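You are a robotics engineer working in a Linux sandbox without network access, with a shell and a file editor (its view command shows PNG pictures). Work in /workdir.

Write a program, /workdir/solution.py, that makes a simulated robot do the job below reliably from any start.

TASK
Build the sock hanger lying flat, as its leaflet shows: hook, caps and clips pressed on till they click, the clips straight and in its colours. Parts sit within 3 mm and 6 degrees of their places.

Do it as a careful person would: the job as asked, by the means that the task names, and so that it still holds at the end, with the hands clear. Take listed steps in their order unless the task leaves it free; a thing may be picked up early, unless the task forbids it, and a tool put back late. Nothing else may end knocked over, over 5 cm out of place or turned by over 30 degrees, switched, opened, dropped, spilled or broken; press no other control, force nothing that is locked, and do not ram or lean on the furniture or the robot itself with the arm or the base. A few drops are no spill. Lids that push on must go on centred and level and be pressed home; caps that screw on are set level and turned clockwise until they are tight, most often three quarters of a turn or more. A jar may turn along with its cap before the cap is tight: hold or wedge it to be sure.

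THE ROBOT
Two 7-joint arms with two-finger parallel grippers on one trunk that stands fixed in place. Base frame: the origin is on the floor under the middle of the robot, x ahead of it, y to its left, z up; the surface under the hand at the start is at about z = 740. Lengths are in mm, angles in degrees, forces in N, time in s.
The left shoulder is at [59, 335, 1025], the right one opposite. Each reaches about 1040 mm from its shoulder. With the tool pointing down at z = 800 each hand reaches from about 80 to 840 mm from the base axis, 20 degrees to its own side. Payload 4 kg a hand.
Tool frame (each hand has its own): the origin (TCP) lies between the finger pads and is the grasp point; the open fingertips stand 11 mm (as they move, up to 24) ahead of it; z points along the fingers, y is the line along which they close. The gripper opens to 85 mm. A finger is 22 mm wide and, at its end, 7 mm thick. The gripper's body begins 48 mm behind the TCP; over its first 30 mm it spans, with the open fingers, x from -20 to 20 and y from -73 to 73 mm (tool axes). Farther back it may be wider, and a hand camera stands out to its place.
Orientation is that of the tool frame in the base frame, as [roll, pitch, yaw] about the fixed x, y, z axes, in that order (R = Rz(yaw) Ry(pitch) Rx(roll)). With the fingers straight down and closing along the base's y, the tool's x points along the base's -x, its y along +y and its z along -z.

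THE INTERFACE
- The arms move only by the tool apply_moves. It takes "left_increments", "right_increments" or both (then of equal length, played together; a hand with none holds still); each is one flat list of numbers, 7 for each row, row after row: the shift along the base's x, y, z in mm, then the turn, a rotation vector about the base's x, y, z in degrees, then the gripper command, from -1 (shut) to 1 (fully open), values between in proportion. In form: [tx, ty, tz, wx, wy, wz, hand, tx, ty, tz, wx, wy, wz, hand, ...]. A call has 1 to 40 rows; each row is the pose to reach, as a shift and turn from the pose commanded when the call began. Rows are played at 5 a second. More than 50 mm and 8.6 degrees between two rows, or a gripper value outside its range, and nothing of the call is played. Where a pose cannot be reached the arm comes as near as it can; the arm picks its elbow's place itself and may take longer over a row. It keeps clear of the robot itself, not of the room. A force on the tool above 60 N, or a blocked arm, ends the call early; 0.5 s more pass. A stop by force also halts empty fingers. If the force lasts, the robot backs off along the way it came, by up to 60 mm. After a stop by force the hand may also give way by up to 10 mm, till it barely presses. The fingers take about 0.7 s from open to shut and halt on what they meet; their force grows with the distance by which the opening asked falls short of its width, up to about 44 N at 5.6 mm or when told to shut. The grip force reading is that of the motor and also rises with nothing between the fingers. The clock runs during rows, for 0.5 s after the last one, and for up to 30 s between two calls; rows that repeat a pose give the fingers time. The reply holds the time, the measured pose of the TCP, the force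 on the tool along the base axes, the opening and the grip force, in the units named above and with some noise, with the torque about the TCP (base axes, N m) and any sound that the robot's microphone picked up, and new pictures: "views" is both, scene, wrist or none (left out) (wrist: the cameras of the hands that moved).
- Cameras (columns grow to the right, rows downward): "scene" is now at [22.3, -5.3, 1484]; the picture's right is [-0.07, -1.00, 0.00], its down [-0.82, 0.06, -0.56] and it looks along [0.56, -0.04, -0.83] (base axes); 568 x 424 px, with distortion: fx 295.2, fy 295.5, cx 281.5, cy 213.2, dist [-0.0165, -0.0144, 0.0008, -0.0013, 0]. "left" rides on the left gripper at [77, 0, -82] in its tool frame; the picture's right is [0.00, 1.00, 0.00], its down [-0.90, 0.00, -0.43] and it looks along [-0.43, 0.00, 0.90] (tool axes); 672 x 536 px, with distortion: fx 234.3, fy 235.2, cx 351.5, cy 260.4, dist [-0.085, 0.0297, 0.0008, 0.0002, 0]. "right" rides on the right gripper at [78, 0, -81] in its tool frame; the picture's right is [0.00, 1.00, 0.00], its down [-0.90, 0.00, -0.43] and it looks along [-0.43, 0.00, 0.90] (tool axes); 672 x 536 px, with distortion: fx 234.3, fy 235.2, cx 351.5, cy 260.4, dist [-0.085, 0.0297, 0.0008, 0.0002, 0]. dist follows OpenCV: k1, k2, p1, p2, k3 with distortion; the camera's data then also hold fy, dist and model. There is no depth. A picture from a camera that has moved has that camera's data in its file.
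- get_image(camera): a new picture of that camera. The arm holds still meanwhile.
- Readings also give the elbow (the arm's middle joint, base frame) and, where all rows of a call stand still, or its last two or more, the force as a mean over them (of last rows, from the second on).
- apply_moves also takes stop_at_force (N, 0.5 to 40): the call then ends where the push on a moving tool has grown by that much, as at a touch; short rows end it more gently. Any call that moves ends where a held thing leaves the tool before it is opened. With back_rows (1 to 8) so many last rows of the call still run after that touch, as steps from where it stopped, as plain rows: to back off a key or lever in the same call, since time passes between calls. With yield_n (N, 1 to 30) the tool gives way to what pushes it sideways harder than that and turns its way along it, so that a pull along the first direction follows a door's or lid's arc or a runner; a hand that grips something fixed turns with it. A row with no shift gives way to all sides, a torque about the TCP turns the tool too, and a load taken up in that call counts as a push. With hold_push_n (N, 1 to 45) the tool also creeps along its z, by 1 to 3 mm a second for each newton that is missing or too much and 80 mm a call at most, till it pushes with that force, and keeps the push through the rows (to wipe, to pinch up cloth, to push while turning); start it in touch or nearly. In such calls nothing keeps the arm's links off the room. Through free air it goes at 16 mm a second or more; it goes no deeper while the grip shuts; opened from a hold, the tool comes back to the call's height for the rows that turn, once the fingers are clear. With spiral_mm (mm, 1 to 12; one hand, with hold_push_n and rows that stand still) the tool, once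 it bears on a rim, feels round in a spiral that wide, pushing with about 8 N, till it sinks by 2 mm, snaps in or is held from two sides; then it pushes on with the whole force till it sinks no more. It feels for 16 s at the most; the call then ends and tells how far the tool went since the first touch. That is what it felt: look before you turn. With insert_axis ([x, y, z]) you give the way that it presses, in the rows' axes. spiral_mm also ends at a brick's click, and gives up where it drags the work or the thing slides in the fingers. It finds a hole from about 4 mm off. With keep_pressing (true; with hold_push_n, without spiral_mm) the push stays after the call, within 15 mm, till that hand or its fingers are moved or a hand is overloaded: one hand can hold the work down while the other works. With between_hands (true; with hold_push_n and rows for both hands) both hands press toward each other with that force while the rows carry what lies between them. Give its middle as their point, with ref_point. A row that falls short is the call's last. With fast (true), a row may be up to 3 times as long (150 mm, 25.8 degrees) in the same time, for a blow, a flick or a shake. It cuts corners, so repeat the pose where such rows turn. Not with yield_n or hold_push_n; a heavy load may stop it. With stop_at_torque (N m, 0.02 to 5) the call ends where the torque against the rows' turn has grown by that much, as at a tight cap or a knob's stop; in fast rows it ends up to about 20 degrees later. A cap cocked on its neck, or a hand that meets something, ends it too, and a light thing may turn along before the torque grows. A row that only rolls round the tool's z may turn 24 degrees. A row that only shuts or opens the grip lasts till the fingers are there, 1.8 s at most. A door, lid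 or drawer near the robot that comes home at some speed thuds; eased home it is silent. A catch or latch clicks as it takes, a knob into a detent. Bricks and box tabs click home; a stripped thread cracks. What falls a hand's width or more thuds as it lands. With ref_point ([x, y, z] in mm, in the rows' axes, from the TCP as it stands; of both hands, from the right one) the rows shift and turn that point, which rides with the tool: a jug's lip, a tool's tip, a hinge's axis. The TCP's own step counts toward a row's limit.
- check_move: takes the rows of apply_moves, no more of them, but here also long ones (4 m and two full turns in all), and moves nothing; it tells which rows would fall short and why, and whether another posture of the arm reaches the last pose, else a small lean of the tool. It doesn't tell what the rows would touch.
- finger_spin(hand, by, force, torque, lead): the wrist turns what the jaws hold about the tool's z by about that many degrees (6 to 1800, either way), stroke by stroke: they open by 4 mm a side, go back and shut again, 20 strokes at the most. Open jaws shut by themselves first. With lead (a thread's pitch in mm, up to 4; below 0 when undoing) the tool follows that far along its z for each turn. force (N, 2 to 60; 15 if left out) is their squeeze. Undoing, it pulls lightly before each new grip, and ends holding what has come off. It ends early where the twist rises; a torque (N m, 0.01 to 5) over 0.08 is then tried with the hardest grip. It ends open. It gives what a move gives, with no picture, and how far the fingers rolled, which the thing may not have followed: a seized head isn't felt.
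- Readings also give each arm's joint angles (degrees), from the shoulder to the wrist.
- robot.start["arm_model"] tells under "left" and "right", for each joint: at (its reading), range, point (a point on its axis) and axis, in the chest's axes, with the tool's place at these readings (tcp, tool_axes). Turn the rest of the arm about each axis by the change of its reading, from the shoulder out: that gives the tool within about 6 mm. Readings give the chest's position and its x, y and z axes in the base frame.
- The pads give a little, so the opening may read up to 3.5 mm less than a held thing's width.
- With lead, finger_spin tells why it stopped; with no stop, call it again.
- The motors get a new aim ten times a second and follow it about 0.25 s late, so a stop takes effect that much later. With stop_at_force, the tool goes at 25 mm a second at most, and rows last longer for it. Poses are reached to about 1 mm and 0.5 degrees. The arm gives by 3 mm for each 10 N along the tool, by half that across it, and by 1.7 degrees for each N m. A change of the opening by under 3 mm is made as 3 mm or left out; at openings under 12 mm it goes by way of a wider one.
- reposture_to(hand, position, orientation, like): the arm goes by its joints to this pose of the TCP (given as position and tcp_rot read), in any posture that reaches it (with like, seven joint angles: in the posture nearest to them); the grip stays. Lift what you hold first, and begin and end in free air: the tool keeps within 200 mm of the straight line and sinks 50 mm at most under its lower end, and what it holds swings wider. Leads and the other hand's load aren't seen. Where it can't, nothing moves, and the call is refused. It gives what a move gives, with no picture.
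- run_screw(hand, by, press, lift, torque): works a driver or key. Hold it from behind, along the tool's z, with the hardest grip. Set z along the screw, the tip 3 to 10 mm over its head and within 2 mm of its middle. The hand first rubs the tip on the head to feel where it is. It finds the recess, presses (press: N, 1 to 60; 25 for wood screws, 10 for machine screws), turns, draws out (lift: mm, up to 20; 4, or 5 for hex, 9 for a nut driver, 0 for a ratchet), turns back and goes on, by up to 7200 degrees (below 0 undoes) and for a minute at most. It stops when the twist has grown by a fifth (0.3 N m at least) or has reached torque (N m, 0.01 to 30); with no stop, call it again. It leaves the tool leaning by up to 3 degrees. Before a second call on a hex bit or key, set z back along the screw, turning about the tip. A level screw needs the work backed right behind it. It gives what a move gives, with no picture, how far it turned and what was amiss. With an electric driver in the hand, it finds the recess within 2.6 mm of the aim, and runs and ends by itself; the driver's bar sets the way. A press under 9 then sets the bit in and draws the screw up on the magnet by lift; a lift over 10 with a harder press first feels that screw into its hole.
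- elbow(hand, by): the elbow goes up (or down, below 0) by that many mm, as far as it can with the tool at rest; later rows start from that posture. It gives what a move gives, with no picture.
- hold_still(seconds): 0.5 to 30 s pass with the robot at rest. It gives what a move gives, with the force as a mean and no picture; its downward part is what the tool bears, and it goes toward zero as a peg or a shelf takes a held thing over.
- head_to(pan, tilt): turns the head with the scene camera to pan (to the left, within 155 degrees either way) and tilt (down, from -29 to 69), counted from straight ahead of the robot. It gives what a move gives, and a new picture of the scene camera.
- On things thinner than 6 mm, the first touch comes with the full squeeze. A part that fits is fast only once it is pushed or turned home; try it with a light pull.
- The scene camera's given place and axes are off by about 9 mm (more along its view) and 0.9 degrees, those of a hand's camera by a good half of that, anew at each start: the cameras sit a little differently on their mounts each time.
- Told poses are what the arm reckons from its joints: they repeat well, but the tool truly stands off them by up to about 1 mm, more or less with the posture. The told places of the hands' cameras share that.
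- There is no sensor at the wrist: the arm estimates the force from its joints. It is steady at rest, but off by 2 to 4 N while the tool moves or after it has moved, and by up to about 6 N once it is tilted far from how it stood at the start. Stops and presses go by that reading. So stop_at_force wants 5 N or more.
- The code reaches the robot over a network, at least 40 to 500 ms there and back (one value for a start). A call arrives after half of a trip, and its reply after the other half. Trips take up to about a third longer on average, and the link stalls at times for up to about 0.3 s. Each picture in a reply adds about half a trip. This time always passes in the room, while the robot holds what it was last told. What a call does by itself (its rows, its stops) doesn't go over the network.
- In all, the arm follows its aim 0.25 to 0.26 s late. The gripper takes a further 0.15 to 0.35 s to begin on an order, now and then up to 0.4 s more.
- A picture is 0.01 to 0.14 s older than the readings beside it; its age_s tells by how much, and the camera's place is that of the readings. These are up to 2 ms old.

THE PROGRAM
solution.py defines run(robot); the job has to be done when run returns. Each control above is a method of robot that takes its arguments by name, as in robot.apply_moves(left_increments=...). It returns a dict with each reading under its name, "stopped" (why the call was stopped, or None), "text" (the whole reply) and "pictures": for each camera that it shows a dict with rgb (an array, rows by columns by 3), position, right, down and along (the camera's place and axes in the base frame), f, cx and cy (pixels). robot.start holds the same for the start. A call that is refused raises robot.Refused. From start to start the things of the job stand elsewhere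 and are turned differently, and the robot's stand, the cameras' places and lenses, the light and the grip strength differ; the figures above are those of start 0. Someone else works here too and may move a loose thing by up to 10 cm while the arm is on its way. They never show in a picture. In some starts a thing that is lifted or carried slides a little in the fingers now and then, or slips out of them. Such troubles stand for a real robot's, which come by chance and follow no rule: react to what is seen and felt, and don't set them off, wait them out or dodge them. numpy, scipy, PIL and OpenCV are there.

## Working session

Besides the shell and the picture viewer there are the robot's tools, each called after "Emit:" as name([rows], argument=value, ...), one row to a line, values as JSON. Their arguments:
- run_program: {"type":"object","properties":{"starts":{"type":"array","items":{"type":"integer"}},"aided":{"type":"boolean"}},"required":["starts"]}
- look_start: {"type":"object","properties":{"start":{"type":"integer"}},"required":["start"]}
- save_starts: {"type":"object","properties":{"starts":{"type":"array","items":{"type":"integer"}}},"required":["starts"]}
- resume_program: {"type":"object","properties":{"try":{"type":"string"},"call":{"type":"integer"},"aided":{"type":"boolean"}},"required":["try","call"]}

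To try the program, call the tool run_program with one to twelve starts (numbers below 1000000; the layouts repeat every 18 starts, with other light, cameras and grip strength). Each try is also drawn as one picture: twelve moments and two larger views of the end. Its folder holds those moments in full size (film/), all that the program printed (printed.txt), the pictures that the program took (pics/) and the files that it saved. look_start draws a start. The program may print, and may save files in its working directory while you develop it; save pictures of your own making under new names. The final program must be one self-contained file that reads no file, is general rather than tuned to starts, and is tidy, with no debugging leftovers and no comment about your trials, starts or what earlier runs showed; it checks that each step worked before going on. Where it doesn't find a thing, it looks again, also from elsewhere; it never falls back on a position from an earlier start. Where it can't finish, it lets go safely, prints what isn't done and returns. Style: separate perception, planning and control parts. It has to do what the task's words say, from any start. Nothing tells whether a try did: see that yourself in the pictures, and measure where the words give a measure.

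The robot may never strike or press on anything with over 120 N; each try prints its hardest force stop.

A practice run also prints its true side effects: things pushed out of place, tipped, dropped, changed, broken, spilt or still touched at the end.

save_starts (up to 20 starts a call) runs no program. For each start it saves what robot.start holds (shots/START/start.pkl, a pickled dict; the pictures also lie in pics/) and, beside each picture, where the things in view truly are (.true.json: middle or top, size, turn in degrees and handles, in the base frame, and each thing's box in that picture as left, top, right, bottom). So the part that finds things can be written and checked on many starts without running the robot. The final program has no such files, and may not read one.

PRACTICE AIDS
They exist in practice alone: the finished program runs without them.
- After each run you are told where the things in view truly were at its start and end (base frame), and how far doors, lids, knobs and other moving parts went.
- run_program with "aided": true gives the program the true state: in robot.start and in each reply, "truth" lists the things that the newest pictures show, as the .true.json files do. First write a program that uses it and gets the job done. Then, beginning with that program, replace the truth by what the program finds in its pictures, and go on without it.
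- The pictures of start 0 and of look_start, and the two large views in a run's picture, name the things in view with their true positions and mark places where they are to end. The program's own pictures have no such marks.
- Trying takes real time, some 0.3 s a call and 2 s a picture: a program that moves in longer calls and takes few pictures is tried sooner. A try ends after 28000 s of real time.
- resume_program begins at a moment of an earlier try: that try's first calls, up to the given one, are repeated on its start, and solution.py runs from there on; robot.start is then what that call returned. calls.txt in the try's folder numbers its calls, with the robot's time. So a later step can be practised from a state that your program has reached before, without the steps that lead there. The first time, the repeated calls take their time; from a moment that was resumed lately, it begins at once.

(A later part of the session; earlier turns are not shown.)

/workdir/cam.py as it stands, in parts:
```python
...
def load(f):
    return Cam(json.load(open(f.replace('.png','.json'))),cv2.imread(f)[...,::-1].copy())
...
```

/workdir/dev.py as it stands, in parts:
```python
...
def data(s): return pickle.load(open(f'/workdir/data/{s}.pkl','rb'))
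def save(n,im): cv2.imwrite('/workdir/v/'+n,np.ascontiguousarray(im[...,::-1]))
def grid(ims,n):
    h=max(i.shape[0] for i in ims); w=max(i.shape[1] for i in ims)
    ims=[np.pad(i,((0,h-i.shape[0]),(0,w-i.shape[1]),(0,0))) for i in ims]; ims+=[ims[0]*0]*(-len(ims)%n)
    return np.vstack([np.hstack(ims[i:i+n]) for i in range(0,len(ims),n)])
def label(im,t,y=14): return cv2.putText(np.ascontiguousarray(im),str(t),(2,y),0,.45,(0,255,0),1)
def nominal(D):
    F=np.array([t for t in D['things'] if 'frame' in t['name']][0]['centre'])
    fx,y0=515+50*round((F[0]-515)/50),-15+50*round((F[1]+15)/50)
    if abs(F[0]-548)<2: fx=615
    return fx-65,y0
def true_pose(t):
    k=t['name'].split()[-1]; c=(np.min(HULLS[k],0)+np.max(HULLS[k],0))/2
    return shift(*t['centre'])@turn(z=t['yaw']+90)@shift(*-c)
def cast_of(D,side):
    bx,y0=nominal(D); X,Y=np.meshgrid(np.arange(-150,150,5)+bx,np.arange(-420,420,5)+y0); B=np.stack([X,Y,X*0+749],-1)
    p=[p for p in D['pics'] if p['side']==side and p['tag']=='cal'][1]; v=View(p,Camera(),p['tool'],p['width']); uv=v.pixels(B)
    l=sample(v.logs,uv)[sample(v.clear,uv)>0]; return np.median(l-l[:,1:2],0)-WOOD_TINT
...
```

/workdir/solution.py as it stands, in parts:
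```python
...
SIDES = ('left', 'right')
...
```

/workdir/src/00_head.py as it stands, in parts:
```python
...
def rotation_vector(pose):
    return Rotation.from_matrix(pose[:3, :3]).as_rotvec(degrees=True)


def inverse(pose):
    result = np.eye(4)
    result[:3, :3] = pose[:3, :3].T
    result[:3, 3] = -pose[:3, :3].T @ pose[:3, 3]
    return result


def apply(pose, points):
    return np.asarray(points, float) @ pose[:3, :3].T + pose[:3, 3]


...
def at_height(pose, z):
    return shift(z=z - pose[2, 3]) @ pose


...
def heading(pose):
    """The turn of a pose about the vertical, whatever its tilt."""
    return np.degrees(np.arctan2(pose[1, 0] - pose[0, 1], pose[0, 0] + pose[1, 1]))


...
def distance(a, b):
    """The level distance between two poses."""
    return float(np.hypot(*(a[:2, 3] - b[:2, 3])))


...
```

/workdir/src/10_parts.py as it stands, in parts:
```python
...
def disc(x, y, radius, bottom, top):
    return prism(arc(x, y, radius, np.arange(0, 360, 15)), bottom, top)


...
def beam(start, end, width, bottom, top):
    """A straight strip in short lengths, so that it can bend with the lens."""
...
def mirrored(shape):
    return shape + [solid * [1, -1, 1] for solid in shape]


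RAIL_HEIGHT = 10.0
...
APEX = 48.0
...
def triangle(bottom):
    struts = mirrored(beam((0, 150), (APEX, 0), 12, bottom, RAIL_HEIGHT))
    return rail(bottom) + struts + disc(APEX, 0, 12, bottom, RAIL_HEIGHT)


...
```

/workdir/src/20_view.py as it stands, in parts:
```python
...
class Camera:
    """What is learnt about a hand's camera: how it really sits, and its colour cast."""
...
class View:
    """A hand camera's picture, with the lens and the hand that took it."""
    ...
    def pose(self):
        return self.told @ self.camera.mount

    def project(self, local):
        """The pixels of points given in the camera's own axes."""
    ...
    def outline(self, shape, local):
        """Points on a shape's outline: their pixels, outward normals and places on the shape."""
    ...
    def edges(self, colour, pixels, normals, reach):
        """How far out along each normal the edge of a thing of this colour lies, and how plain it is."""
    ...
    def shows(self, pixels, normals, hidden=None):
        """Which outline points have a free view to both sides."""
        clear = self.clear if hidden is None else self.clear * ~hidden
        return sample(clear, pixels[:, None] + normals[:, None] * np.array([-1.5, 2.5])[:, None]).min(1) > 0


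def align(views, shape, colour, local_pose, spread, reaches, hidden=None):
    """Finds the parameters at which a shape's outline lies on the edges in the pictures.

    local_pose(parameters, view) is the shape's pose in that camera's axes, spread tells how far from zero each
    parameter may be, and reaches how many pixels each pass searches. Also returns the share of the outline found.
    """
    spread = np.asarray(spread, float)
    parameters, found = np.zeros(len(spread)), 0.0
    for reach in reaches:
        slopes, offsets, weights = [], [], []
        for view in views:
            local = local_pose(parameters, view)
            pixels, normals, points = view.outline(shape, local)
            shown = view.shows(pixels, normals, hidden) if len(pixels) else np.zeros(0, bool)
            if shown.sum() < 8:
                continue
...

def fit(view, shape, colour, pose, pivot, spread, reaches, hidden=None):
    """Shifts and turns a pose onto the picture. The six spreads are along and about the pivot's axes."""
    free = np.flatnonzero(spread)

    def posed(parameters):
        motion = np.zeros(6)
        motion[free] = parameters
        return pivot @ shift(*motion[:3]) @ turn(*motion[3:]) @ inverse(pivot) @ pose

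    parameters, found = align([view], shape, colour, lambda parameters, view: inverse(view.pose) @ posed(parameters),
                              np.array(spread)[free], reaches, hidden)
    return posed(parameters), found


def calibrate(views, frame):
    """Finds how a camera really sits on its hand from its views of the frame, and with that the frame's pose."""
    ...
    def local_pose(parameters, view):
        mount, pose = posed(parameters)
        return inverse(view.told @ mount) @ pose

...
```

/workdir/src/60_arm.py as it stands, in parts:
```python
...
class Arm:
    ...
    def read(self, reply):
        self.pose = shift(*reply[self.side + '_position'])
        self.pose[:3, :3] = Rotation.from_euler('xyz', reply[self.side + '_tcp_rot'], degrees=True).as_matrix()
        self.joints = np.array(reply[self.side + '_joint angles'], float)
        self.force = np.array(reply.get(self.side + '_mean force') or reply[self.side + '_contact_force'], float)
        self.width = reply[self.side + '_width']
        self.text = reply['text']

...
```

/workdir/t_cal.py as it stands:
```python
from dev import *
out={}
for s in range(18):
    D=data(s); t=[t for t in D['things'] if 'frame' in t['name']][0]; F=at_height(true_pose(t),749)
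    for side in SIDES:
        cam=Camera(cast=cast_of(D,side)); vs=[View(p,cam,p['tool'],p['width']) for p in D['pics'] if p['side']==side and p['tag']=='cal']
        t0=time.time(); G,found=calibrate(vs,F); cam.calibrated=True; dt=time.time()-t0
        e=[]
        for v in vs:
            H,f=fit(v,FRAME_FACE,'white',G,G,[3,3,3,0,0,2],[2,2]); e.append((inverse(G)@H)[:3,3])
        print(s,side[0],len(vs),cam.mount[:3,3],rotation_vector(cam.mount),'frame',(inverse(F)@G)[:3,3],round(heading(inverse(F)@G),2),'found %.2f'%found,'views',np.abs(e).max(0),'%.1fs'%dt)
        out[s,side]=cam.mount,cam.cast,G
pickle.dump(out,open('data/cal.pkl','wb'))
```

View /workdir/v/ov.png

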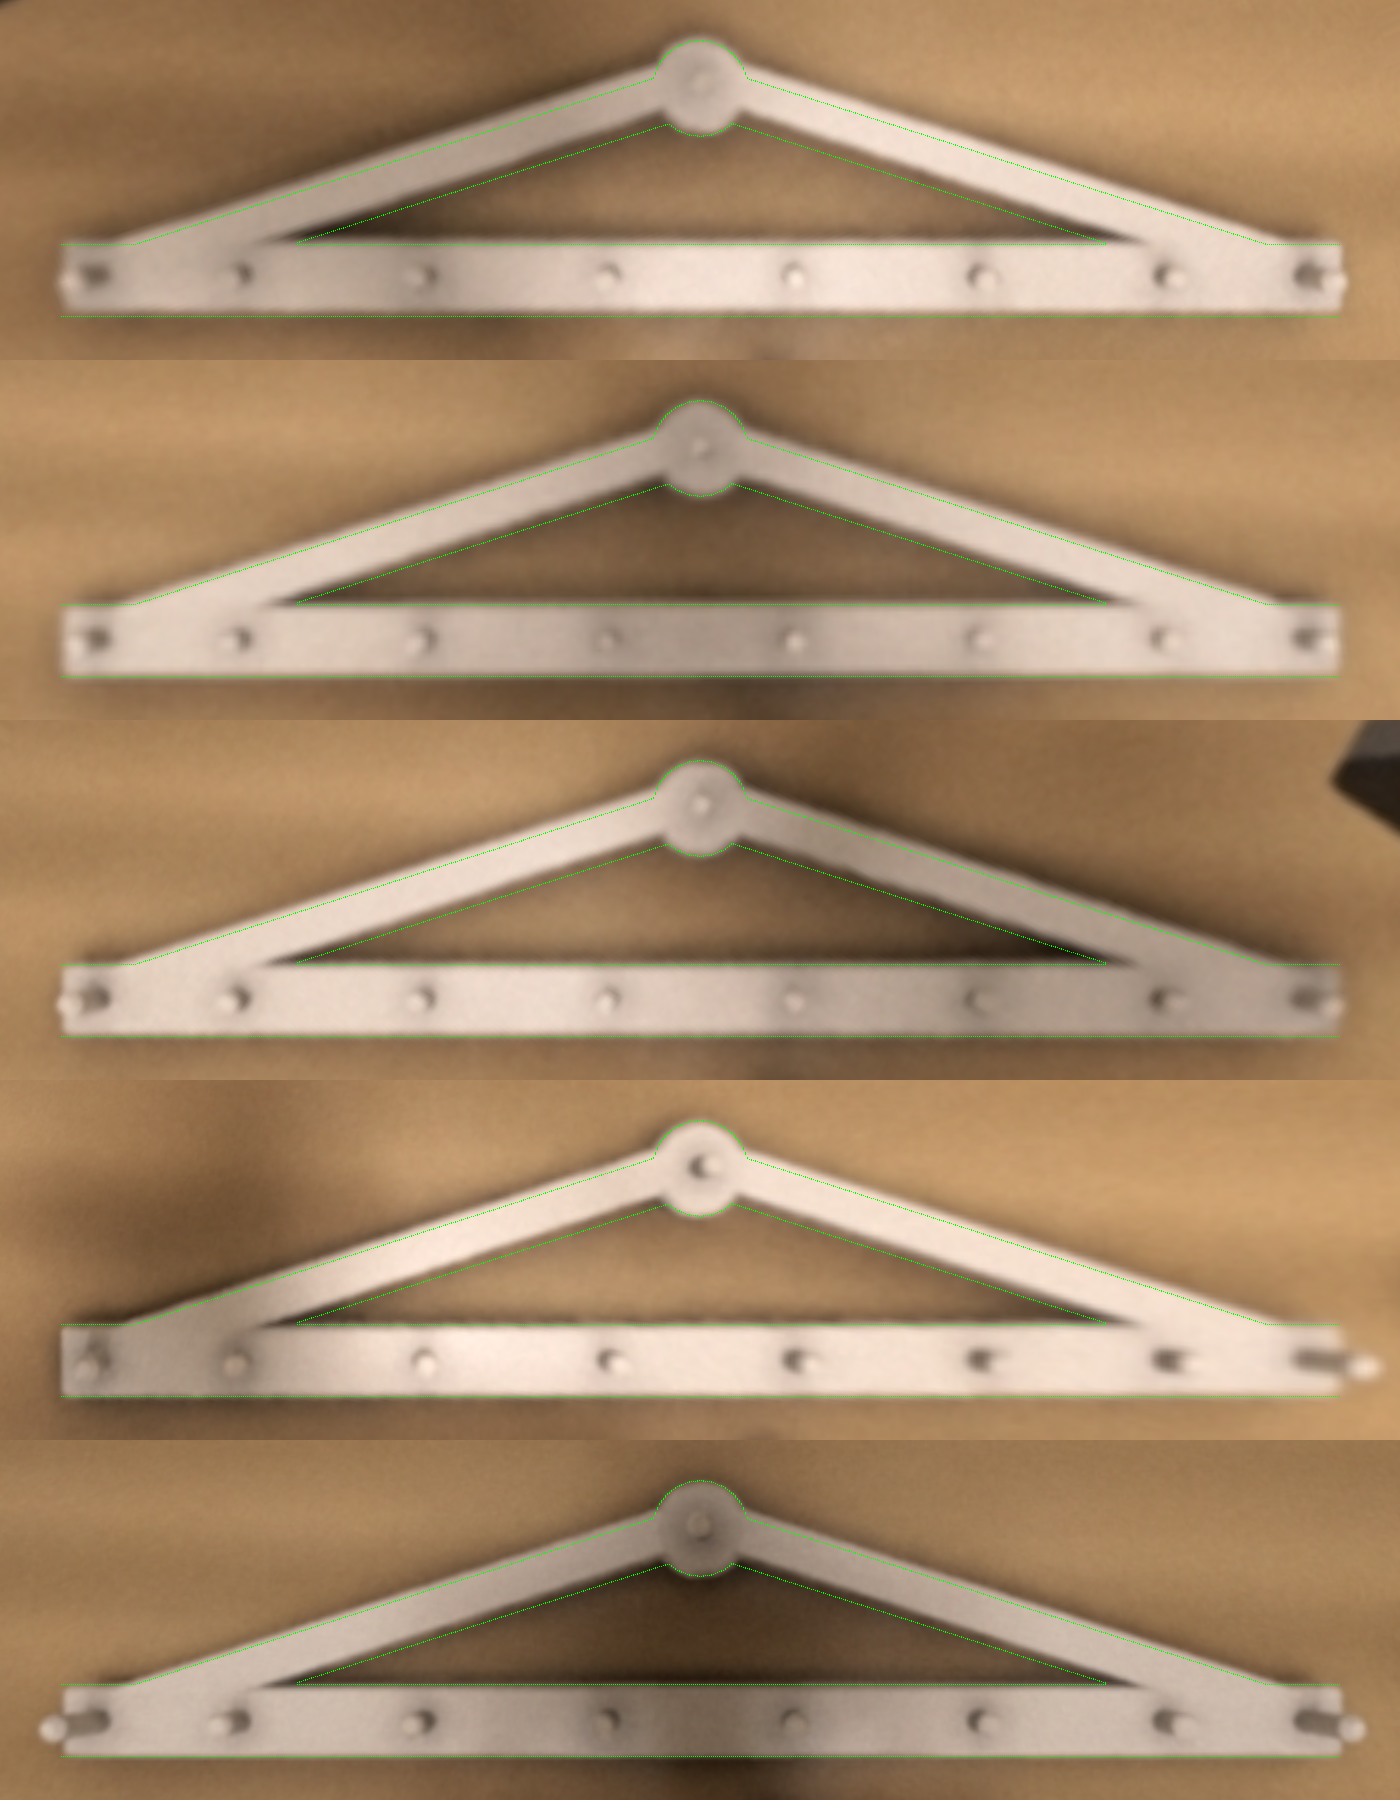

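```bash
cd /workdir && cat > t_shape.py <<'E'
from dev import *
import dev
from scipy.optimize import minimize
Ds={s:data(s) for s in (0,3,5)}
V={}
for s,D in Ds.items():
    t=[t for t in D['things'] if 'frame' in t['name']][0]; F=at_height(true_pose(t),749)
    for side in SIDES:
        cam=Camera(cast=cast_of(D,side)); V[s,side]=F,[View(p,cam,p['tool'],p['width']) for p in D['pics'] if p['side']==side and p['tag']=='cal']
def run(p):
    xb,xa,w,rw=p
    dev.FRAME_FACE=beam((0,-160),(0,160),rw,10,10)+mirrored(beam((xb,148),(xa,8),w,10,10))+disc(APEX,0,12,10,10)
    r=[]
    for k,(F,vs) in V.items():
        vs[0].camera.mount=np.eye(4)
        G,found=calibrate(vs,F); r.append([found,G[2,3]-749])
    print(np.array(p),np.mean(r,0).round(3)*[100,1])
    return -np.mean(r,0)[0]
p=np.array([3,48.5,11.5,18.])
r=minimize(run,p,method='Nelder-Mead',options=dict(initial_simplex=[p]+list(p+np.eye(4)*.6),maxfev=60))
print(r.x)
E
python t_shape.py | tail -25
```

```text
[ 2.56 48.25 11.19 17.51] [95.7 -0.9]
[ 2.67 48.55 11.12 17.57] [95.   -0.96]
[ 2.45 48.09 11.21 17.58] [95.8  -0.87]
[ 2.38 48.17 11.3  17.5 ] [95.7  -0.88]
[ 2.36 48.23 11.13 17.46] [95.8  -0.74]
[ 2.47 48.06 11.28 17.48] [95.6  -0.86]
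[ 2.42 48.25 11.17 17.53] [95.8  -0.84]
[ 2.52 48.24 11.06 17.54] [95.7  -0.84]
[ 2.41 48.19 11.24 17.51] [95.8  -0.86]
[ 2.26 48.13 11.19 17.53] [95.8  -0.76]
[ 2.41 48.1  11.27 17.62] [95.7  -0.91]
[ 2.37 48.2  11.17 17.5 ] [95.8  -0.79]
[ 2.56 48.23 11.21 17.53] [95.8  -0.91]
[ 2.34 48.16 11.19 17.53] [95.8  -0.79]
[ 2.32 48.3  11.17 17.46] [95.7 -0.8]
[ 2.42 48.15 11.2  17.55] [95.9  -0.85]
[ 2.35 48.1  11.23 17.52] [95.8 -0.8]
[ 2.4  48.21 11.19 17.53] [95.8  -0.84]
[ 2.36 48.17 11.14 17.55] [95.8  -0.77]
[ 2.37 48.17 11.16 17.54] [95.9 -0.8]
[ 2.39 48.14 11.2  17.57] [95.8  -0.84]
[ 2.38 48.19 11.18 17.52] [95.8  -0.82]
[ 2.35 48.12 11.18 17.54] [95.8  -0.79]
[ 2.39 48.19 11.19 17.53] [95.9  -0.83]
[ 2.42 48.15 11.2  17.55]
```

```bash
cd /workdir && python - <<'E'
import re
p='src/10_parts.py'; s=open(p).read()
s=s.replace("mirrored(beam((0, 150), (APEX, 0), 12, bottom, RAIL_HEIGHT))","mirrored(beam((2.4, 148), (48.15, 8), 11.65, bottom, RAIL_HEIGHT))")
open(p,'w').write(s)
p='src/20_view.py'; s=open(p).read()
old=s[s.index("    spread = np.asarray(spread, float)\n    parameters, found"):s.index("def fit(view")]
new='''    count = len(spread)
    spread = np.append(spread, 0.15)  # the last parameter is by how many pixels blur swells the shape
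    parameters, found = np.zeros(count + 1), 0.0
    for reach in reaches:
        slopes, offsets, weights = [], [], []
        for view in views:
            local = local_pose(parameters[:count], view)
            pixels, normals, points = view.outline(shape, local)
            shown = view.shows(pixels, normals, hidden) if len(pixels) else np.zeros(0, bool)
            if shown.sum() < 8:
                continue
            pixels, normals, points = pixels[shown], normals[shown], points[shown]
            offset, weight = view.edges(colour, pixels + parameters[count] * normals, normals, reach)
            base = view.project(apply(local, points))
            moved = [view.project(apply(local_pose(parameters[:count] + step, view), points)) - base
                     for step in np.eye(count) * 0.05]
            slopes.append(np.c_[(np.array(moved) * normals).sum(2).T / 0.05, np.ones(len(points))])
            offsets.append(offset)
            weights.append(weight)
        if not slopes:
            return parameters[:count], 0.0
        slopes, offsets, weights = np.vstack(slopes), np.hstack(offsets), np.hstack(weights)
        step = np.zeros(count + 1)
        for scale in np.array([1.0, 0.5, 0.3, 0.25, 0.25]) * reach:
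            trust = weights / (1 + ((offsets - slopes @ step) / scale) ** 2)
            step = np.linalg.solve(slopes.T @ (slopes * trust[:, None]) + np.diag(spread ** -2.0),
                                   slopes.T @ (trust * offsets) - parameters / spread ** 2)
        parameters = parameters + step
        found = float(np.mean(weights * np.exp(-0.5 * (offsets - slopes @ step) ** 2)))
    return parameters[:count], found


'''
s=s.replace(old,new)
open(p,'w').write(s)
E
python t_cal.py
```

```text
0 l 5 [ 0.94  0.65 -2.66] [-0.03 -0.02 -0.15] frame [ 0.82 -0.51 -0.74] -0.09 found 0.96 views [0.1  0.94 1.  ] 0.3s
0 r 5 [  0.54   8.88 -10.61] [0.42 0.46 1.01] frame [-0.33 -0.28 -1.12] -0.49 found 0.96 views [0.07 0.59 0.52] 0.3s
1 l 5 [-0.99  2.17  4.52] [0.19 0.24 0.01] frame [-0.2   0.95 -0.53] -0.54 found 0.95 views [0.08 0.47 1.12] 0.3s
1 r 5 [-7.25 -2.96 -5.92] [-0.34 -0.13  0.13] frame [-0.33  0.02 -1.09] -0.49 found 0.97 views [0.14 0.27 0.8 ] 0.3s
2 l 5 [-2.38 -1.85  6.26] [-0.22 -0.02  0.3 ] frame [ 0.45  0.07 -0.89] -0.32 found 0.96 views [0.06 0.21 0.64] 0.3s
2 r 5 [ 2.12 -2.32 -8.58] [ 0.07  0.4  -0.85] frame [ 0.83  0.12 -0.51] 0.28 found 0.97 views [0.07 0.23 0.7 ] 0.3s
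3 l 5 [1.64 2.5  0.33] [-0.16  0.24  0.31] frame [ 0.31  0.66 -1.26] -0.13 found 0.96 views [0.14 0.24 0.59] 0.3s
3 r 5 [-3.4   3.19  7.85] [-0.2  -0.24 -0.35] frame [-0.66  0.17 -0.51] 0.15 found 0.95 views [0.17 0.33 0.7 ] 0.3s
4 l 5 [-6.7   1.02 -3.47] [ 0.21  0.59 -0.19] frame [-0.74 -1.   -0.48] 0.4 found 0.96 views [0.21 0.21 0.39] 0.3s
4 r 5 [-2.57  2.52  7.12] [-0.34 -0.18 -0.3 ] frame [-0.22 -0.98 -1.19] 0.35 found 0.96 views [0.12 0.09 0.51] 0.3s
5 l 5 [-0.18 -1.82  6.84] [ 0.31  0.11 -0.11] frame [ 0.82 -0.97 -1.67] 0.58 found 0.97 views [0.11 0.21 0.41] 0.3s
5 r 5 [-5.24 -2.52  5.07] [-0.47  0.63  0.09] frame [ 1.07 -1.81  0.49] -0.3 found 0.95 views [0.24 0.41 0.85] 0.3s
6 l 5 [ 1.18 -2.97  5.93] [-0.15  0.34 -0.29] frame [ 0.19  0.37 -0.66] 0.08 found 0.94 views [0.18 0.56 1.39] 0.3s
6 r 5 [0.95 4.96 0.38] [-0.44  0.1   0.66] frame [ 0.55 -0.15 -1.69] -0.51 found 0.95 views [0.23 0.26 0.23] 0.3s
7 l 5 [-1.43 -2.83  2.01] [-0.26  0.12 -0.65] frame [-0.42 -0.21 -2.11] 0.06 found 0.96 views [0.23 0.21 0.49] 0.3s
7 r 5 [ 1.35  0.89 -0.45] [ 0.17 -0.58  0.95] frame [ 0.25 -0.16 -1.96] -0.71 found 0.97 views [0.08 0.19 0.36] 0.3s
8 l 5 [ 0.07  5.72 -3.88] [0.09 0.12 0.1 ] frame [-0.05 -0.6  -1.31] 0.31 found 0.96 views [0.11 0.22 0.68] 0.3s
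8 r 5 [4.54 2.05 0.11] [0.15 0.03 0.29] frame [-1.   -1.19 -1.29] 0.03 found 0.97 views [0.08 0.41 0.64] 0.3s
9 l 5 [  1.3   -1.9  -13.74] [ 0.2  -0.18  0.9 ] frame [-0.53  0.88 -1.41] -0.63 found 0.97 views [0.05 0.3  0.85] 0.3s
9 r 5 [-2.82  0.83  4.47] [-0.1  -0.12  0.48] frame [-0.57 -0.05 -0.84] 0.0 found 0.96 views [0.13 0.43 0.93] 0.3s
10 l 5 [5.15 3.24 1.03] [ 0.2   0.03 -0.13] frame [-0.43 -0.42 -1.04] -0.05 found 0.96 views [0.13 0.34 0.33] 0.3s
10 r 5 [ 1.31  3.05 -6.37] [ 0.15 -0.07 -0.09] frame [-0.36  0.48 -0.16] 0.17 found 0.96 views [0.24 0.44 0.3 ] 0.3s
11 l 5 [ 2.19 -8.6  12.29] [ 0.33  0.88 -4.76] frame [ 0.8  -2.37 -5.74] 4.44 found 0.93 views [0.37 1.11 0.82] 0.3s
11 r 5 [-0.16 -6.54 -8.36] [ 0.32 -0.26  0.62] frame [ 0.01 -0.11 -0.03] -0.63 found 0.97 views [0.11 0.63 0.59] 0.3s
12 l 5 [-3.07 -1.07 -3.62] [-0.51 -0.21 -1.38] frame [ 1.55 -0.06 -4.06] 0.46 found 0.96 views [0.24 0.54 0.62] 0.3s
12 r 5 [ 0.12  2.04 -1.1 ] [0.01 0.54 0.95] frame [ 0.65  1.25 -1.87] -1.1 found 0.96 views [0.04 0.35 1.91] 0.3s
13 l 5 [ 3.06 -0.38 -7.16] [-0.16 -0.61  1.1 ] frame [ 0.61  0.37 -0.51] -1.31 found 0.97 views [0.13 0.26 0.42] 0.3s
13 r 5 [-2.34  0.84  5.22] [-0.43  0.1   0.55] frame [ 0.46  0.24 -1.01] -1.04 found 0.95 views [0.19 0.24 0.52] 0.3s
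14 l 5 [ 3.34  2.88 -5.41] [ 0.73 -0.23 -0.21] frame [-0.45  0.32  0.22] -0.05 found 0.97 views [0.16 0.21 0.49] 0.3s
14 r 5 [-0.61 -4.6   4.16] [-0.46  0.17  0.13] frame [-0.78  0.42 -1.96] -0.83 found 0.96 views [0.11 0.14 0.52] 0.3s
15 l 5 [-3.59 -2.56 -4.11] [-0.4   0.3   0.55] frame [ 1.31 -0.35 -2.6 ] -0.07 found 0.96 views [0.06 0.38 0.5 ] 0.3s
15 r 5 [-2.2   0.21 -6.34] [-0.4  -0.56 -0.32] frame [-0.99 -0.21 -0.97] 0.68 found 0.96 views [0.11 0.53 0.58] 0.3s
16 l 5 [ 1.9  -1.56  7.69] [-0.11 -0.15  0.14] frame [-1.96 -1.25 -1.32] 0.19 found 0.97 views [0.12 0.25 0.49] 0.3s
16 r 5 [-1.3   4.57 -5.08] [ 0.26 -0.03  0.96] frame [-0.85 -0.55 -2.08] -0.3 found 0.96 views [0.17 0.63 0.47] 0.3s
17 l 5 [-10.15  -3.46   8.56] [-0.19 -0.26 -0.56] frame [ 0.52 -0.29 -1.45] 0.21 found 0.96 views [0.07 0.3  0.56] 0.3s
17 r 5 [-1.01  2.34  5.09] [ 0.17 -0.26 -0.1 ] frame [ 0.78 -0.15 -1.93] -0.25 found 0.96 views [0.12 0.13 0.75] 0.3s
```

```bash
cd /workdir && cat > t_cal.py <<'E'
from dev import *
out={}; E=[]
for s in range(18):
    D=data(s); t=[t for t in D['things'] if 'frame' in t['name']][0]; F=at_height(true_pose(t),749)
    for side in SIDES:
        cam=Camera(cast=cast_of(D,side)); vs=[View(p,cam,p['tool'],p['width']) for p in D['pics'] if p['side']==side and p['tag'] in ('cal','survey')]
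        t0=time.time(); G,found=calibrate(vs,F); cam.calibrated=True; dt=time.time()-t0
        m1=cam.mount
        al=[View(p,cam,p['tool'],p['width']) for p in D['pics'] if p['side']==side and p['tag']not in('leaflet','start','home')]
        al=[v for v in al if distance(v.pose,G)<1.3*(v.pose[2,3]-749)]
        G2,f2=calibrate(al,G); d=inverse(m1)@cam.mount
        e=[]
        for v in vs:
            H,f=fit(v,FRAME_FACE,'white',G2,G2,[3,3,3,0,0,2],[2,2]); e.append((inverse(G2)@H)[:3,3])
        print(s,side[0],len(vs),len(al),m1[:3,3],rotation_vector(m1),'d',d[:3,3],rotation_vector(d),'frame',(inverse(F)@G)[:3,3],round(heading(inverse(F)@G),2),(inverse(F)@G2)[:3,3],round(heading(inverse(F)@G2),2),'found %.2f %.2f'%(found,f2),'views',np.abs(e).max(0))
        out[s,side]=cam.mount,cam.cast,G2
pickle.dump(out,open('data/cal.pkl','wb'))
E
python t_cal.py
```

```text
0 l 7 10 [ 1.4   0.8  -2.95] [-0.01 -0.09 -0.27] d [-0.19  0.54  0.5 ] [ 0.03 -0.03 -0.02] frame [ 0.83 -0.57 -0.44] 0.03 [ 0.26 -0.25 -0.91] 0.05 found 0.96 0.92 views [0.78 0.47 0.77]
0 r 7 11 [  0.67   8.89 -11.1 ] [0.4  0.56 0.56] d [ 0.31 -0.22  0.14] [-0.01 -0.06 -0.02] frame [-0.32 -0.45 -0.68] -0.04 [-0.22 -0.52 -0.31] -0.02 found 0.96 0.95 views [0.12 1.13 1.78]
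1 l 7 9 [-0.65  2.16  4.75] [ 0.21  0.24 -0.26] d [-0.14 -0.11  0.33] [0.01 0.03 0.01] frame [-0.21  0.82 -0.76] -0.28 [-0.17  0.71 -0.85] -0.27 found 0.96 0.96 views [0.15 0.56 1.35]
1 r 7 10 [-7.52 -2.9  -6.19] [-0.36 -0.02 -0.07] d [ 0.28 -0.46  0.58] [-0.07 -0.07  0.04] frame [-0.36 -0.03 -0.81] -0.27 [-0.3   0.09 -1.27] -0.32 found 0.97 0.96 views [0.19 0.67 1.03]
2 l 7 8 [-1.77 -1.97  6.78] [-0.22 -0.09  0.04] d [ 0.07  0.07 -0.01] [-0.01  0.   -0.01] frame [ 0.45 -0.08 -1.43] -0.08 [ 0.37 -0.1  -1.2 ] -0.06 found 0.96 0.95 views [0.33 0.66 1.11]
2 r 7 10 [ 2.27 -2.37 -8.29] [ 0.07  0.29 -0.55] d [ 0.29 -0.15  0.33] [-0.01 -0.06 -0.  ] frame [ 0.83  0.28 -0.81] -0.03 [ 0.87  0.3  -0.75] -0.05 found 0.97 0.96 views [0.15 0.91 1.1 ]
3 l 7 12 [1.99 2.46 0.53] [-0.16  0.23  0.08] d [-0.17 -0.17  0.51] [ 0.01  0.05 -0.01] frame [ 0.3   0.53 -1.53] 0.1 [ 0.34  0.48 -1.52] 0.13 found 0.96 0.96 views [0.24 0.36 1.03]
3 r 7 7 [-3.89  3.46  7.32] [-0.19 -0.16 -0.24] d [0.   0.   0.01] [ 0. -0. -0.] frame [-0.72  0.27  0.05] 0.06 [-0.72  0.27  0.04] 0.06 found 0.95 0.95 views [0.19 1.69 1.04]
4 l 7 9 [-5.93  1.12 -3.86] [ 0.2   0.41 -0.16] d [ 0.04 -0.07  0.13] [ 0.01 -0.   -0.01] frame [-0.77 -0.96 -0.1 ] 0.34 [-0.72 -1.1  -0.12] 0.35 found 0.96 0.96 views [0.23 0.6  0.57]
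4 r 7 8 [-2.37  2.74  6.75] [-0.31 -0.25 -0.25] d [ 0.06 -0.08  0.12] [-0.   -0.01 -0.  ] frame [-0.23 -0.95 -0.87] 0.29 [-0.2  -0.9  -0.97] 0.29 found 0.96 0.96 views [0.14 0.62 0.48]
5 l 7 9 [-0.11 -1.55  6.1 ] [ 0.3  -0.05  0.48] d [ 0.15 -0.03  0.  ] [-0.   -0.02 -0.04] frame [ 0.72 -0.72 -0.87] -0.03 [ 0.71 -0.61 -0.39] 0.01 found 0.97 0.95 views [0.36 0.31 0.95]
5 r 7 8 [-5.07 -2.72  5.53] [-0.49  0.66 -0.12] d [ 0.   -0.01  0.  ] [-0. -0.  0.] frame [ 1.11 -1.84 -0.04] -0.08 [ 1.11 -1.85 -0.05] -0.08 found 0.95 0.95 views [0.2  1.24 1.3 ]
6 l 7 10 [ 1.66 -3.17  6.36] [-0.16  0.2  -0.24] d [-0.72 -0.72  1.32] [-0.05  0.16  0.  ] frame [ 0.24  0.44 -1.12] 0.01 [ 0.37  0.3  -2.11] 0.04 found 0.95 0.93 views [0.27 0.57 1.84]
6 r 7 9 [ 1.11  5.55 -0.9 ] [-0.43  0.18  0.15] d [0.13 0.   0.49] [ 0.02 -0.04 -0.03] frame [ 0.37 -0.36 -0.36] 0.0 [ 0.29 -0.18 -0.55] 0.03 found 0.95 0.94 views [0.41 1.03 0.97]
7 l 7 10 [-1.68 -2.56  1.41] [-0.24  0.16 -0.62] d [-0.24 -0.01  0.3 ] [0.03 0.04 0.04] frame [-0.42 -0.13 -1.55] 0.04 [-0.39 -0.22 -1.73] 0.0 found 0.96 0.95 views [0.27 0.31 0.53]
7 r 7 10 [ 1.56  1.3  -1.37] [ 0.17 -0.47  0.29] d [ 0.02  0.13 -0.15] [ 0.05 -0.02 -0.06] frame [ 0.11 -0.43 -1.03] -0.04 [ 0.22 -0.34 -0.48] 0.03 found 0.97 0.96 views [0.18 0.62 0.68]
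8 l 7 7 [ 0.1   5.78 -4.1 ] [0.09 0.01 0.43] d [-0.01 -0.    0.  ] [-0.  0.  0.] frame [-0.05 -0.42 -1.09] -0.02 [-0.05 -0.42 -1.1 ] -0.02 found 0.97 0.97 views [0.13 0.4  0.67]
8 r 7 8 [ 4.34  2.23 -0.29] [0.15 0.05 0.34] d [-0.  0.  0.] [0. 0. 0.] frame [-1.05 -1.12 -0.86] -0.02 [-1.06 -1.12 -0.86] -0.02 found 0.97 0.97 views [0.09 0.9  0.9 ]
9 l 7 11 [  1.45  -1.92 -13.51] [ 0.23 -0.03  0.21] d [-0.42  0.17  0.21] [0.09 0.06 0.05] frame [-0.51  0.51 -1.62] 0.07 [-0.35  0.55 -1.04] 0.05 found 0.97 0.96 views [0.24 0.76 1.51]
9 r 7 9 [-2.61  0.95  4.17] [-0.09 -0.18  0.52] d [0.18 0.02 0.14] [ 0.04 -0.04 -0.04] frame [-0.58 -0.01 -0.6 ] -0.04 [-0.5   0.   -0.31] -0.01 found 0.96 0.95 views [0.21 0.84 1.15]
10 l 7 8 [6.08 3.14 1.25] [ 0.19 -0.19 -0.14] d [0.01 0.02 0.02] [0. 0. 0.] frame [-0.44 -0.45 -1.12] -0.07 [-0.44 -0.52 -1.11] -0.08 found 0.96 0.96 views [0.12 0.59 0.71]
10 r 7 10 [ 1.35  3.15 -6.56] [ 0.15 -0.11 -0.  ] d [0.2  0.03 0.16] [ 0.03 -0.05 -0.04] frame [-0.39  0.57  0.07] 0.09 [-0.36  0.65  0.43] 0.12 found 0.96 0.96 views [0.34 0.91 0.78]
11 l 7 9 [ 2.17 -7.15  8.37] [ 0.22 -0.17 -0.34] d [-0.1  -0.39  0.75] [-0.04  0.04 -0.07] frame [ 0.14 -0.33 -1.56] -0.07 [ 0.17 -0.44 -1.78] 0.01 found 0.92 0.91 views [0.8  0.6  1.31]
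11 r 7 10 [-0.42 -6.67 -8.21] [ 0.29 -0.02 -0.11] d [0.2  0.04 0.12] [ 0.02 -0.05 -0.02] frame [ 0.   -0.36 -0.17] 0.13 [ 0.   -0.32  0.16] 0.15 found 0.97 0.96 views [0.16 0.7  1.45]
12 l 7 10 [-3.94 -0.22 -5.16] [-0.45 -0.11 -0.88] d [ 0.76  1.16 -1.59] [ 0.07 -0.09  0.02] frame [ 1.34  0.18 -2.52] 0.01 [ 0.9  -0.01 -0.23] -0.04 found 0.95 0.93 views [0.33 0.98 0.87]
12 r 7 11 [ 0.51  2.19 -1.66] [ 0.    0.75 -0.13] d [ 0.15 -0.17  0.  ] [-0.   -0.03 -0.02] frame [ 0.6   0.78 -1.34] 0.01 [ 0.74  0.8  -1.2 ] 0.03 found 0.96 0.96 views [0.13 0.78 1.88]
13 l 7 9 [ 3.58 -0.7  -6.45] [-0.15 -0.53  0.31] d [-0.52 -0.23  0.69] [-0.01  0.1   0.01] frame [ 0.7   0.06 -1.19] -0.52 [ 0.72 -0.03 -1.57] -0.49 found 0.97 0.95 views [0.25 0.37 0.83]
13 r 7 10 [-2.63  0.97  4.93] [-0.42  0.33  0.02] d [-0.26 -0.11 -0.34] [-0.03  0.04  0.07] frame [ 0.45 -0.02 -0.64] -0.48 [ 0.47 -0.21 -0.21] -0.53 found 0.96 0.95 views [0.4  0.43 0.81]
14 l 7 9 [ 3.79  2.34 -4.35] [ 0.7  -0.44  0.08] d [ 0.08 -0.01 -0.15] [-0.01 -0.01 -0.01] frame [-0.33  0.49 -0.88] -0.38 [-0.33  0.42 -0.81] -0.38 found 0.96 0.96 views [0.23 0.46 1.1 ]
14 r 7 9 [-0.47 -4.28  3.41] [-0.46  0.24 -0.33] d [ 0.31 -0.14  0.58] [ 0.06 -0.04 -0.04] frame [-0.87  0.19 -1.21] -0.37 [-0.7   0.23 -1.43] -0.33 found 0.96 0.95 views [0.33 0.48 0.74]
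15 l 7 10 [-4.2  -2.24 -4.61] [-0.36  0.55  0.15] d [ 0.24  0.07 -0.19] [ 0.02 -0.04 -0.01] frame [ 1.29 -0.45 -2.24] 0.38 [ 1.33 -0.51 -1.39] 0.36 found 0.96 0.95 views [0.31 0.77 0.97]
15 r 7 9 [-2.16  0.27 -6.65] [-0.4  -0.66  0.  ] d [ 0.25 -0.09  0.34] [ 0.01 -0.05 -0.02] frame [-0.98 -0.01 -0.7 ] 0.36 [-0.96  0.07 -0.63] 0.38 found 0.97 0.96 views [0.13 0.76 1.04]
16 l 7 9 [ 2.13 -1.13  7.21] [-0.08 -0.21  0.21] d [ 0.   -0.12  0.16] [0.03 0.   0.02] frame [-2.14 -1.21 -0.75] 0.11 [-1.97 -1.29 -0.79] 0.07 found 0.96 0.96 views [0.21 0.85 0.55]
16 r 7 10 [-1.44  4.64 -5.62] [0.23 0.13 0.52] d [ 0.57 -0.31  0.48] [ 0.05 -0.09 -0.06] frame [-0.86 -0.73 -1.49] 0.16 [-0.55 -0.75 -1.45] 0.2 found 0.96 0.95 views [0.32 0.65 1.19]
17 l 7 8 [-10.02  -3.41   8.3 ] [-0.18 -0.35 -0.36] d [ 0.09  0.01 -0.1 ] [ 0.02 -0.02  0.  ] frame [ 0.51 -0.13 -1.29] 0.0 [ 0.58 -0.13 -1.14] -0.01 found 0.96 0.96 views [0.1  0.3  0.48]
17 r 7 10 [-0.9   2.58  4.52] [ 0.17 -0.22 -0.36] d [0.04 0.13 0.04] [ 0.04 -0.02 -0.03] frame [ 0.71 -0.29 -1.38] -0.01 [ 0.66 -0.14 -1.08] 0.02 found 0.96 0.94 views [0.2  0.72 1.25]
```

```bash
cd /workdir && cat >> dev.py <<'E'
CAL=pickle.load(open('/workdir/data/cal.pkl','rb'))
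def views_of(s,D=None):
    D=D or data(s); cams={side:Camera(CAL[s,side][0],CAL[s,side][1],True) for side in SIDES}; out=[]
    for p in D['pics']:
        v=View(p,cams[p['side']],p['tool'],p['width']); v.tag=p['tag'] if isinstance(p['tag'],str) else 'part'; v.side=p['side']; v.truth=p['truth']
        v.target=None if isinstance(p['tag'],str) else p['tag'][1]; out.append(v)
    return D,out
def crop(v,X,r,z,im=None):
    c=v.pixels(np.array(X,float)); im=cv2.resize(v.rgb,None,fx=z,fy=z,interpolation=cv2.INTER_CUBIC) if im is None else im
    return cv2.getRectSubPix(im,(2*r*z,2*r*z),tuple((c+.5)*z))
E
cat > t_crop.py <<'E'
from dev import *
kind=sys.argv[1]; ims=[]
for s in range(18):
    D,vs=views_of(s)
    for v in vs:
        if v.tag=='part' and kind in v.target['name']:
            ims.append(label(crop(v,v.target['centre'],int(sys.argv[2]),int(sys.argv[3])),f"{s} t{v.target['tilt']}"))
print(len(ims)); save('ov.png',grid(ims[:int(sys.argv[5])],int(sys.argv[4])))
E
python t_crop.py link 95 1 9 36; cp v/ov.png v/ov2.png; python t_crop.py hook 75 2 6 18
python - <<'E'
from dev import *
c=np.array([CAL[k][1] for k in CAL]); print(c.min(0),c.max(0),c.std(0))
E
```

```text
36
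18
[-0.05  0.   -0.05] [0.05 0.   0.08] [0.03 0.   0.03]
```

View /workdir/v/ov2.png

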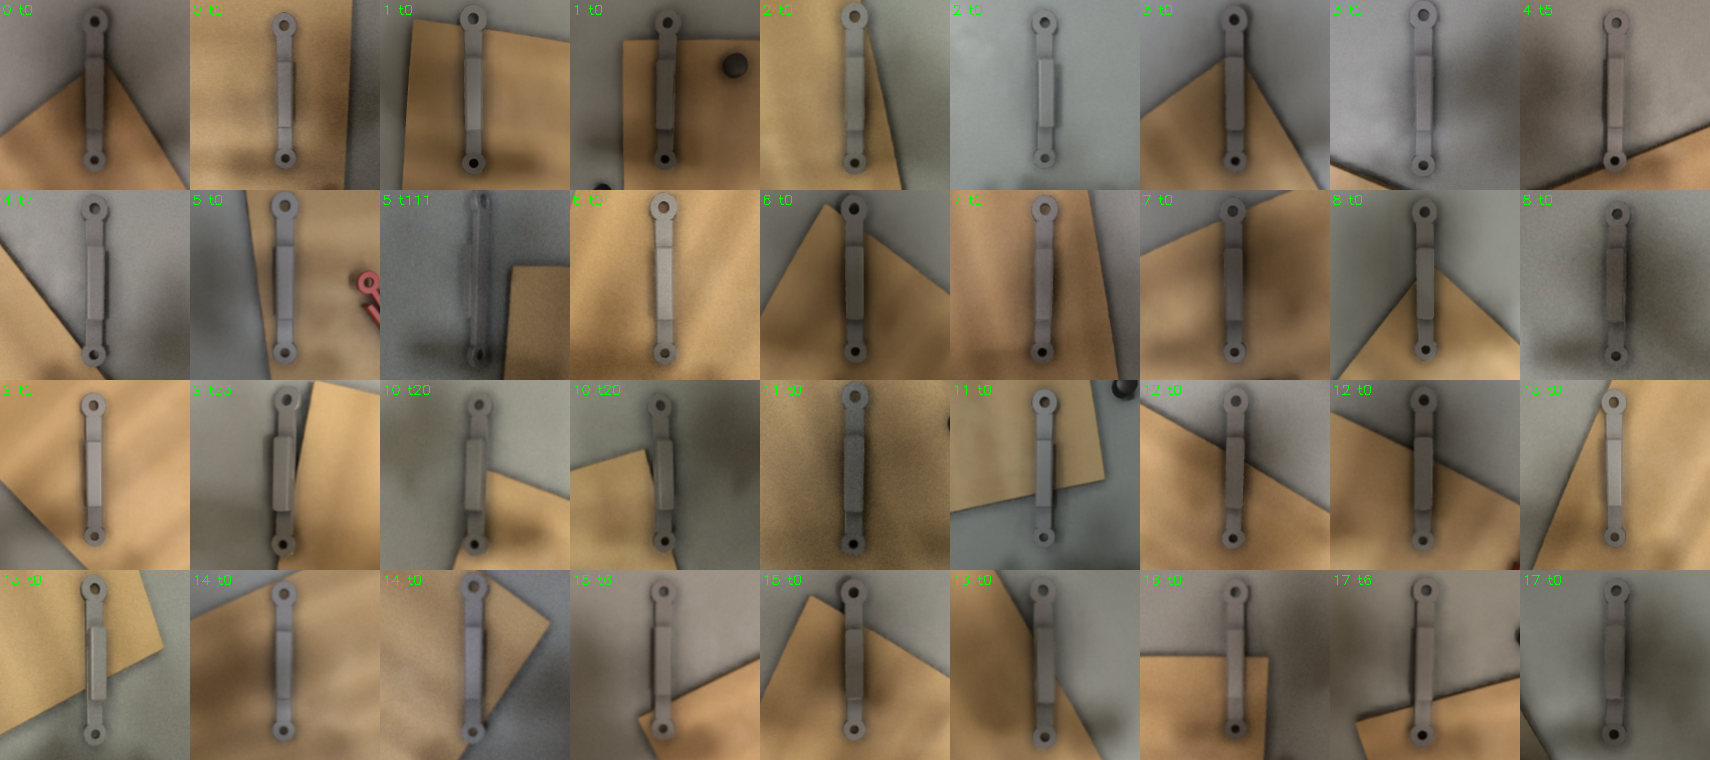

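View /workdir/v/ov.png

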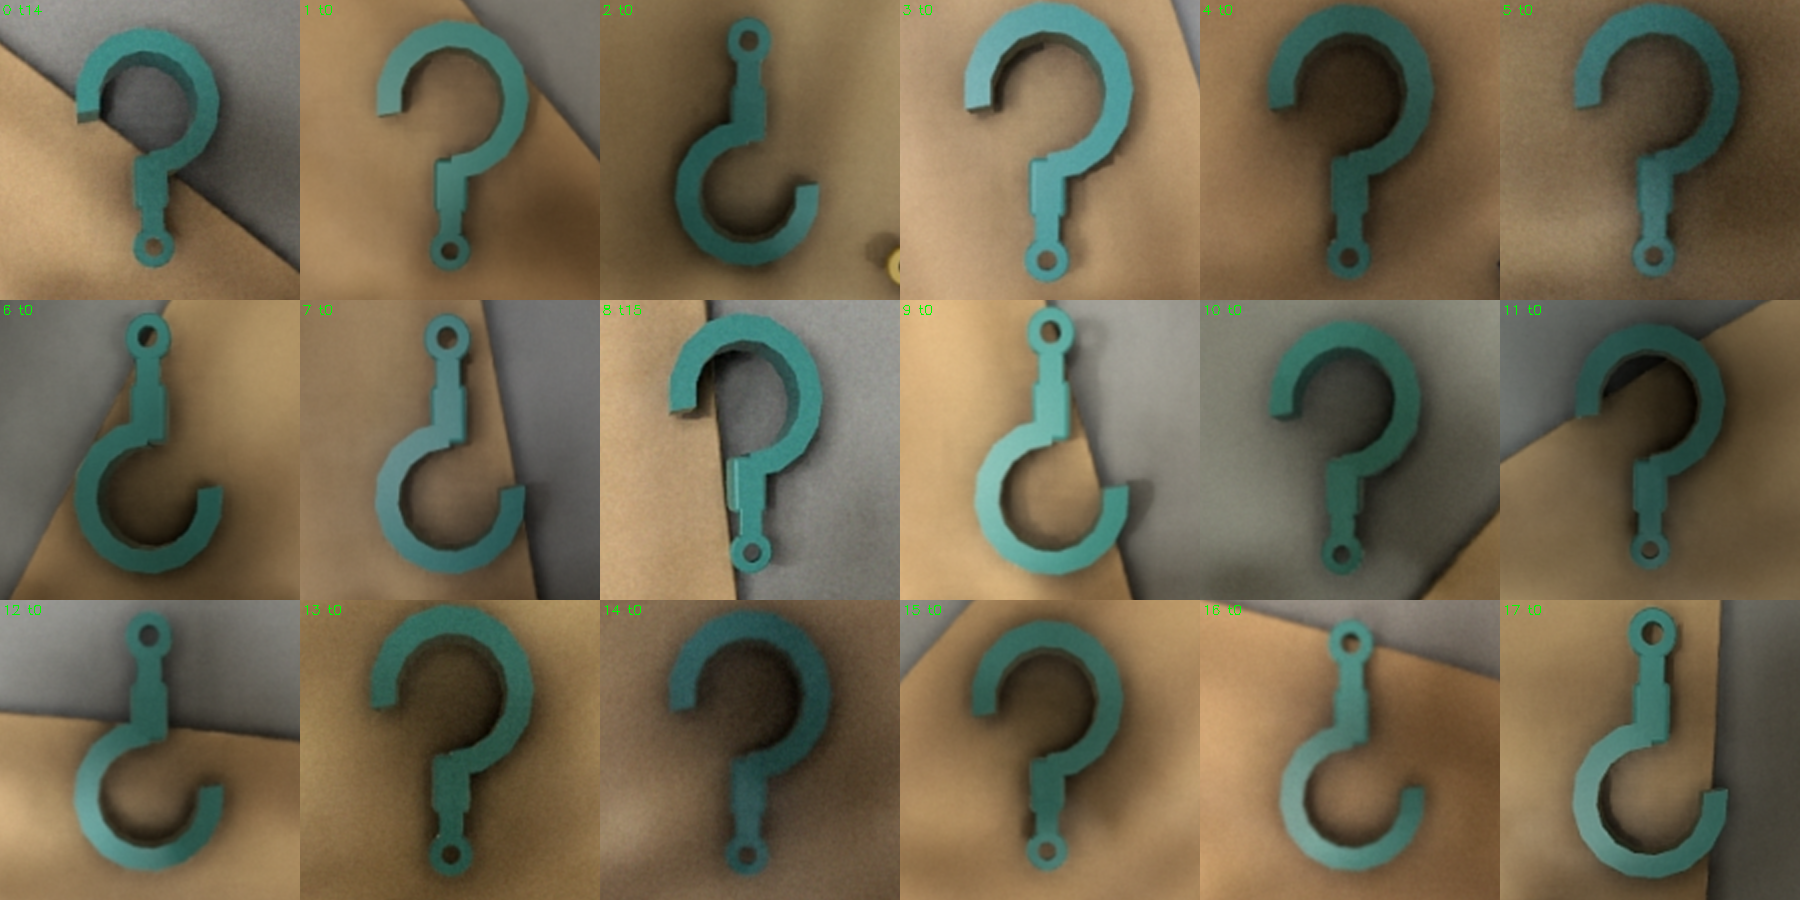

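```bash
cd /workdir && cat > t_crop2.py <<'E'
from dev import *
ims=[];caps=[];odd=[]
for s in range(18):
    D,vs=views_of(s); bx,y0=nominal(D)
    for v in vs:
        if v.tag=='part':
            t=v.target; lab=f"{s} t{t['tilt']}"
            if 'cap' in t['name']: caps.append(label(crop(v,t['centre'],20,3),lab))
            if 'clip' in t['name'] and t['tilt']>0: ims.append(label(crop(v,t['centre'],70,2)[:,70:-70],lab))
print(len(ims),len(caps)); save('ov.png',grid(ims[:52],13)); save('ov2.png',grid(caps,15))
E
python t_crop2.py
```

```text
16 72
```

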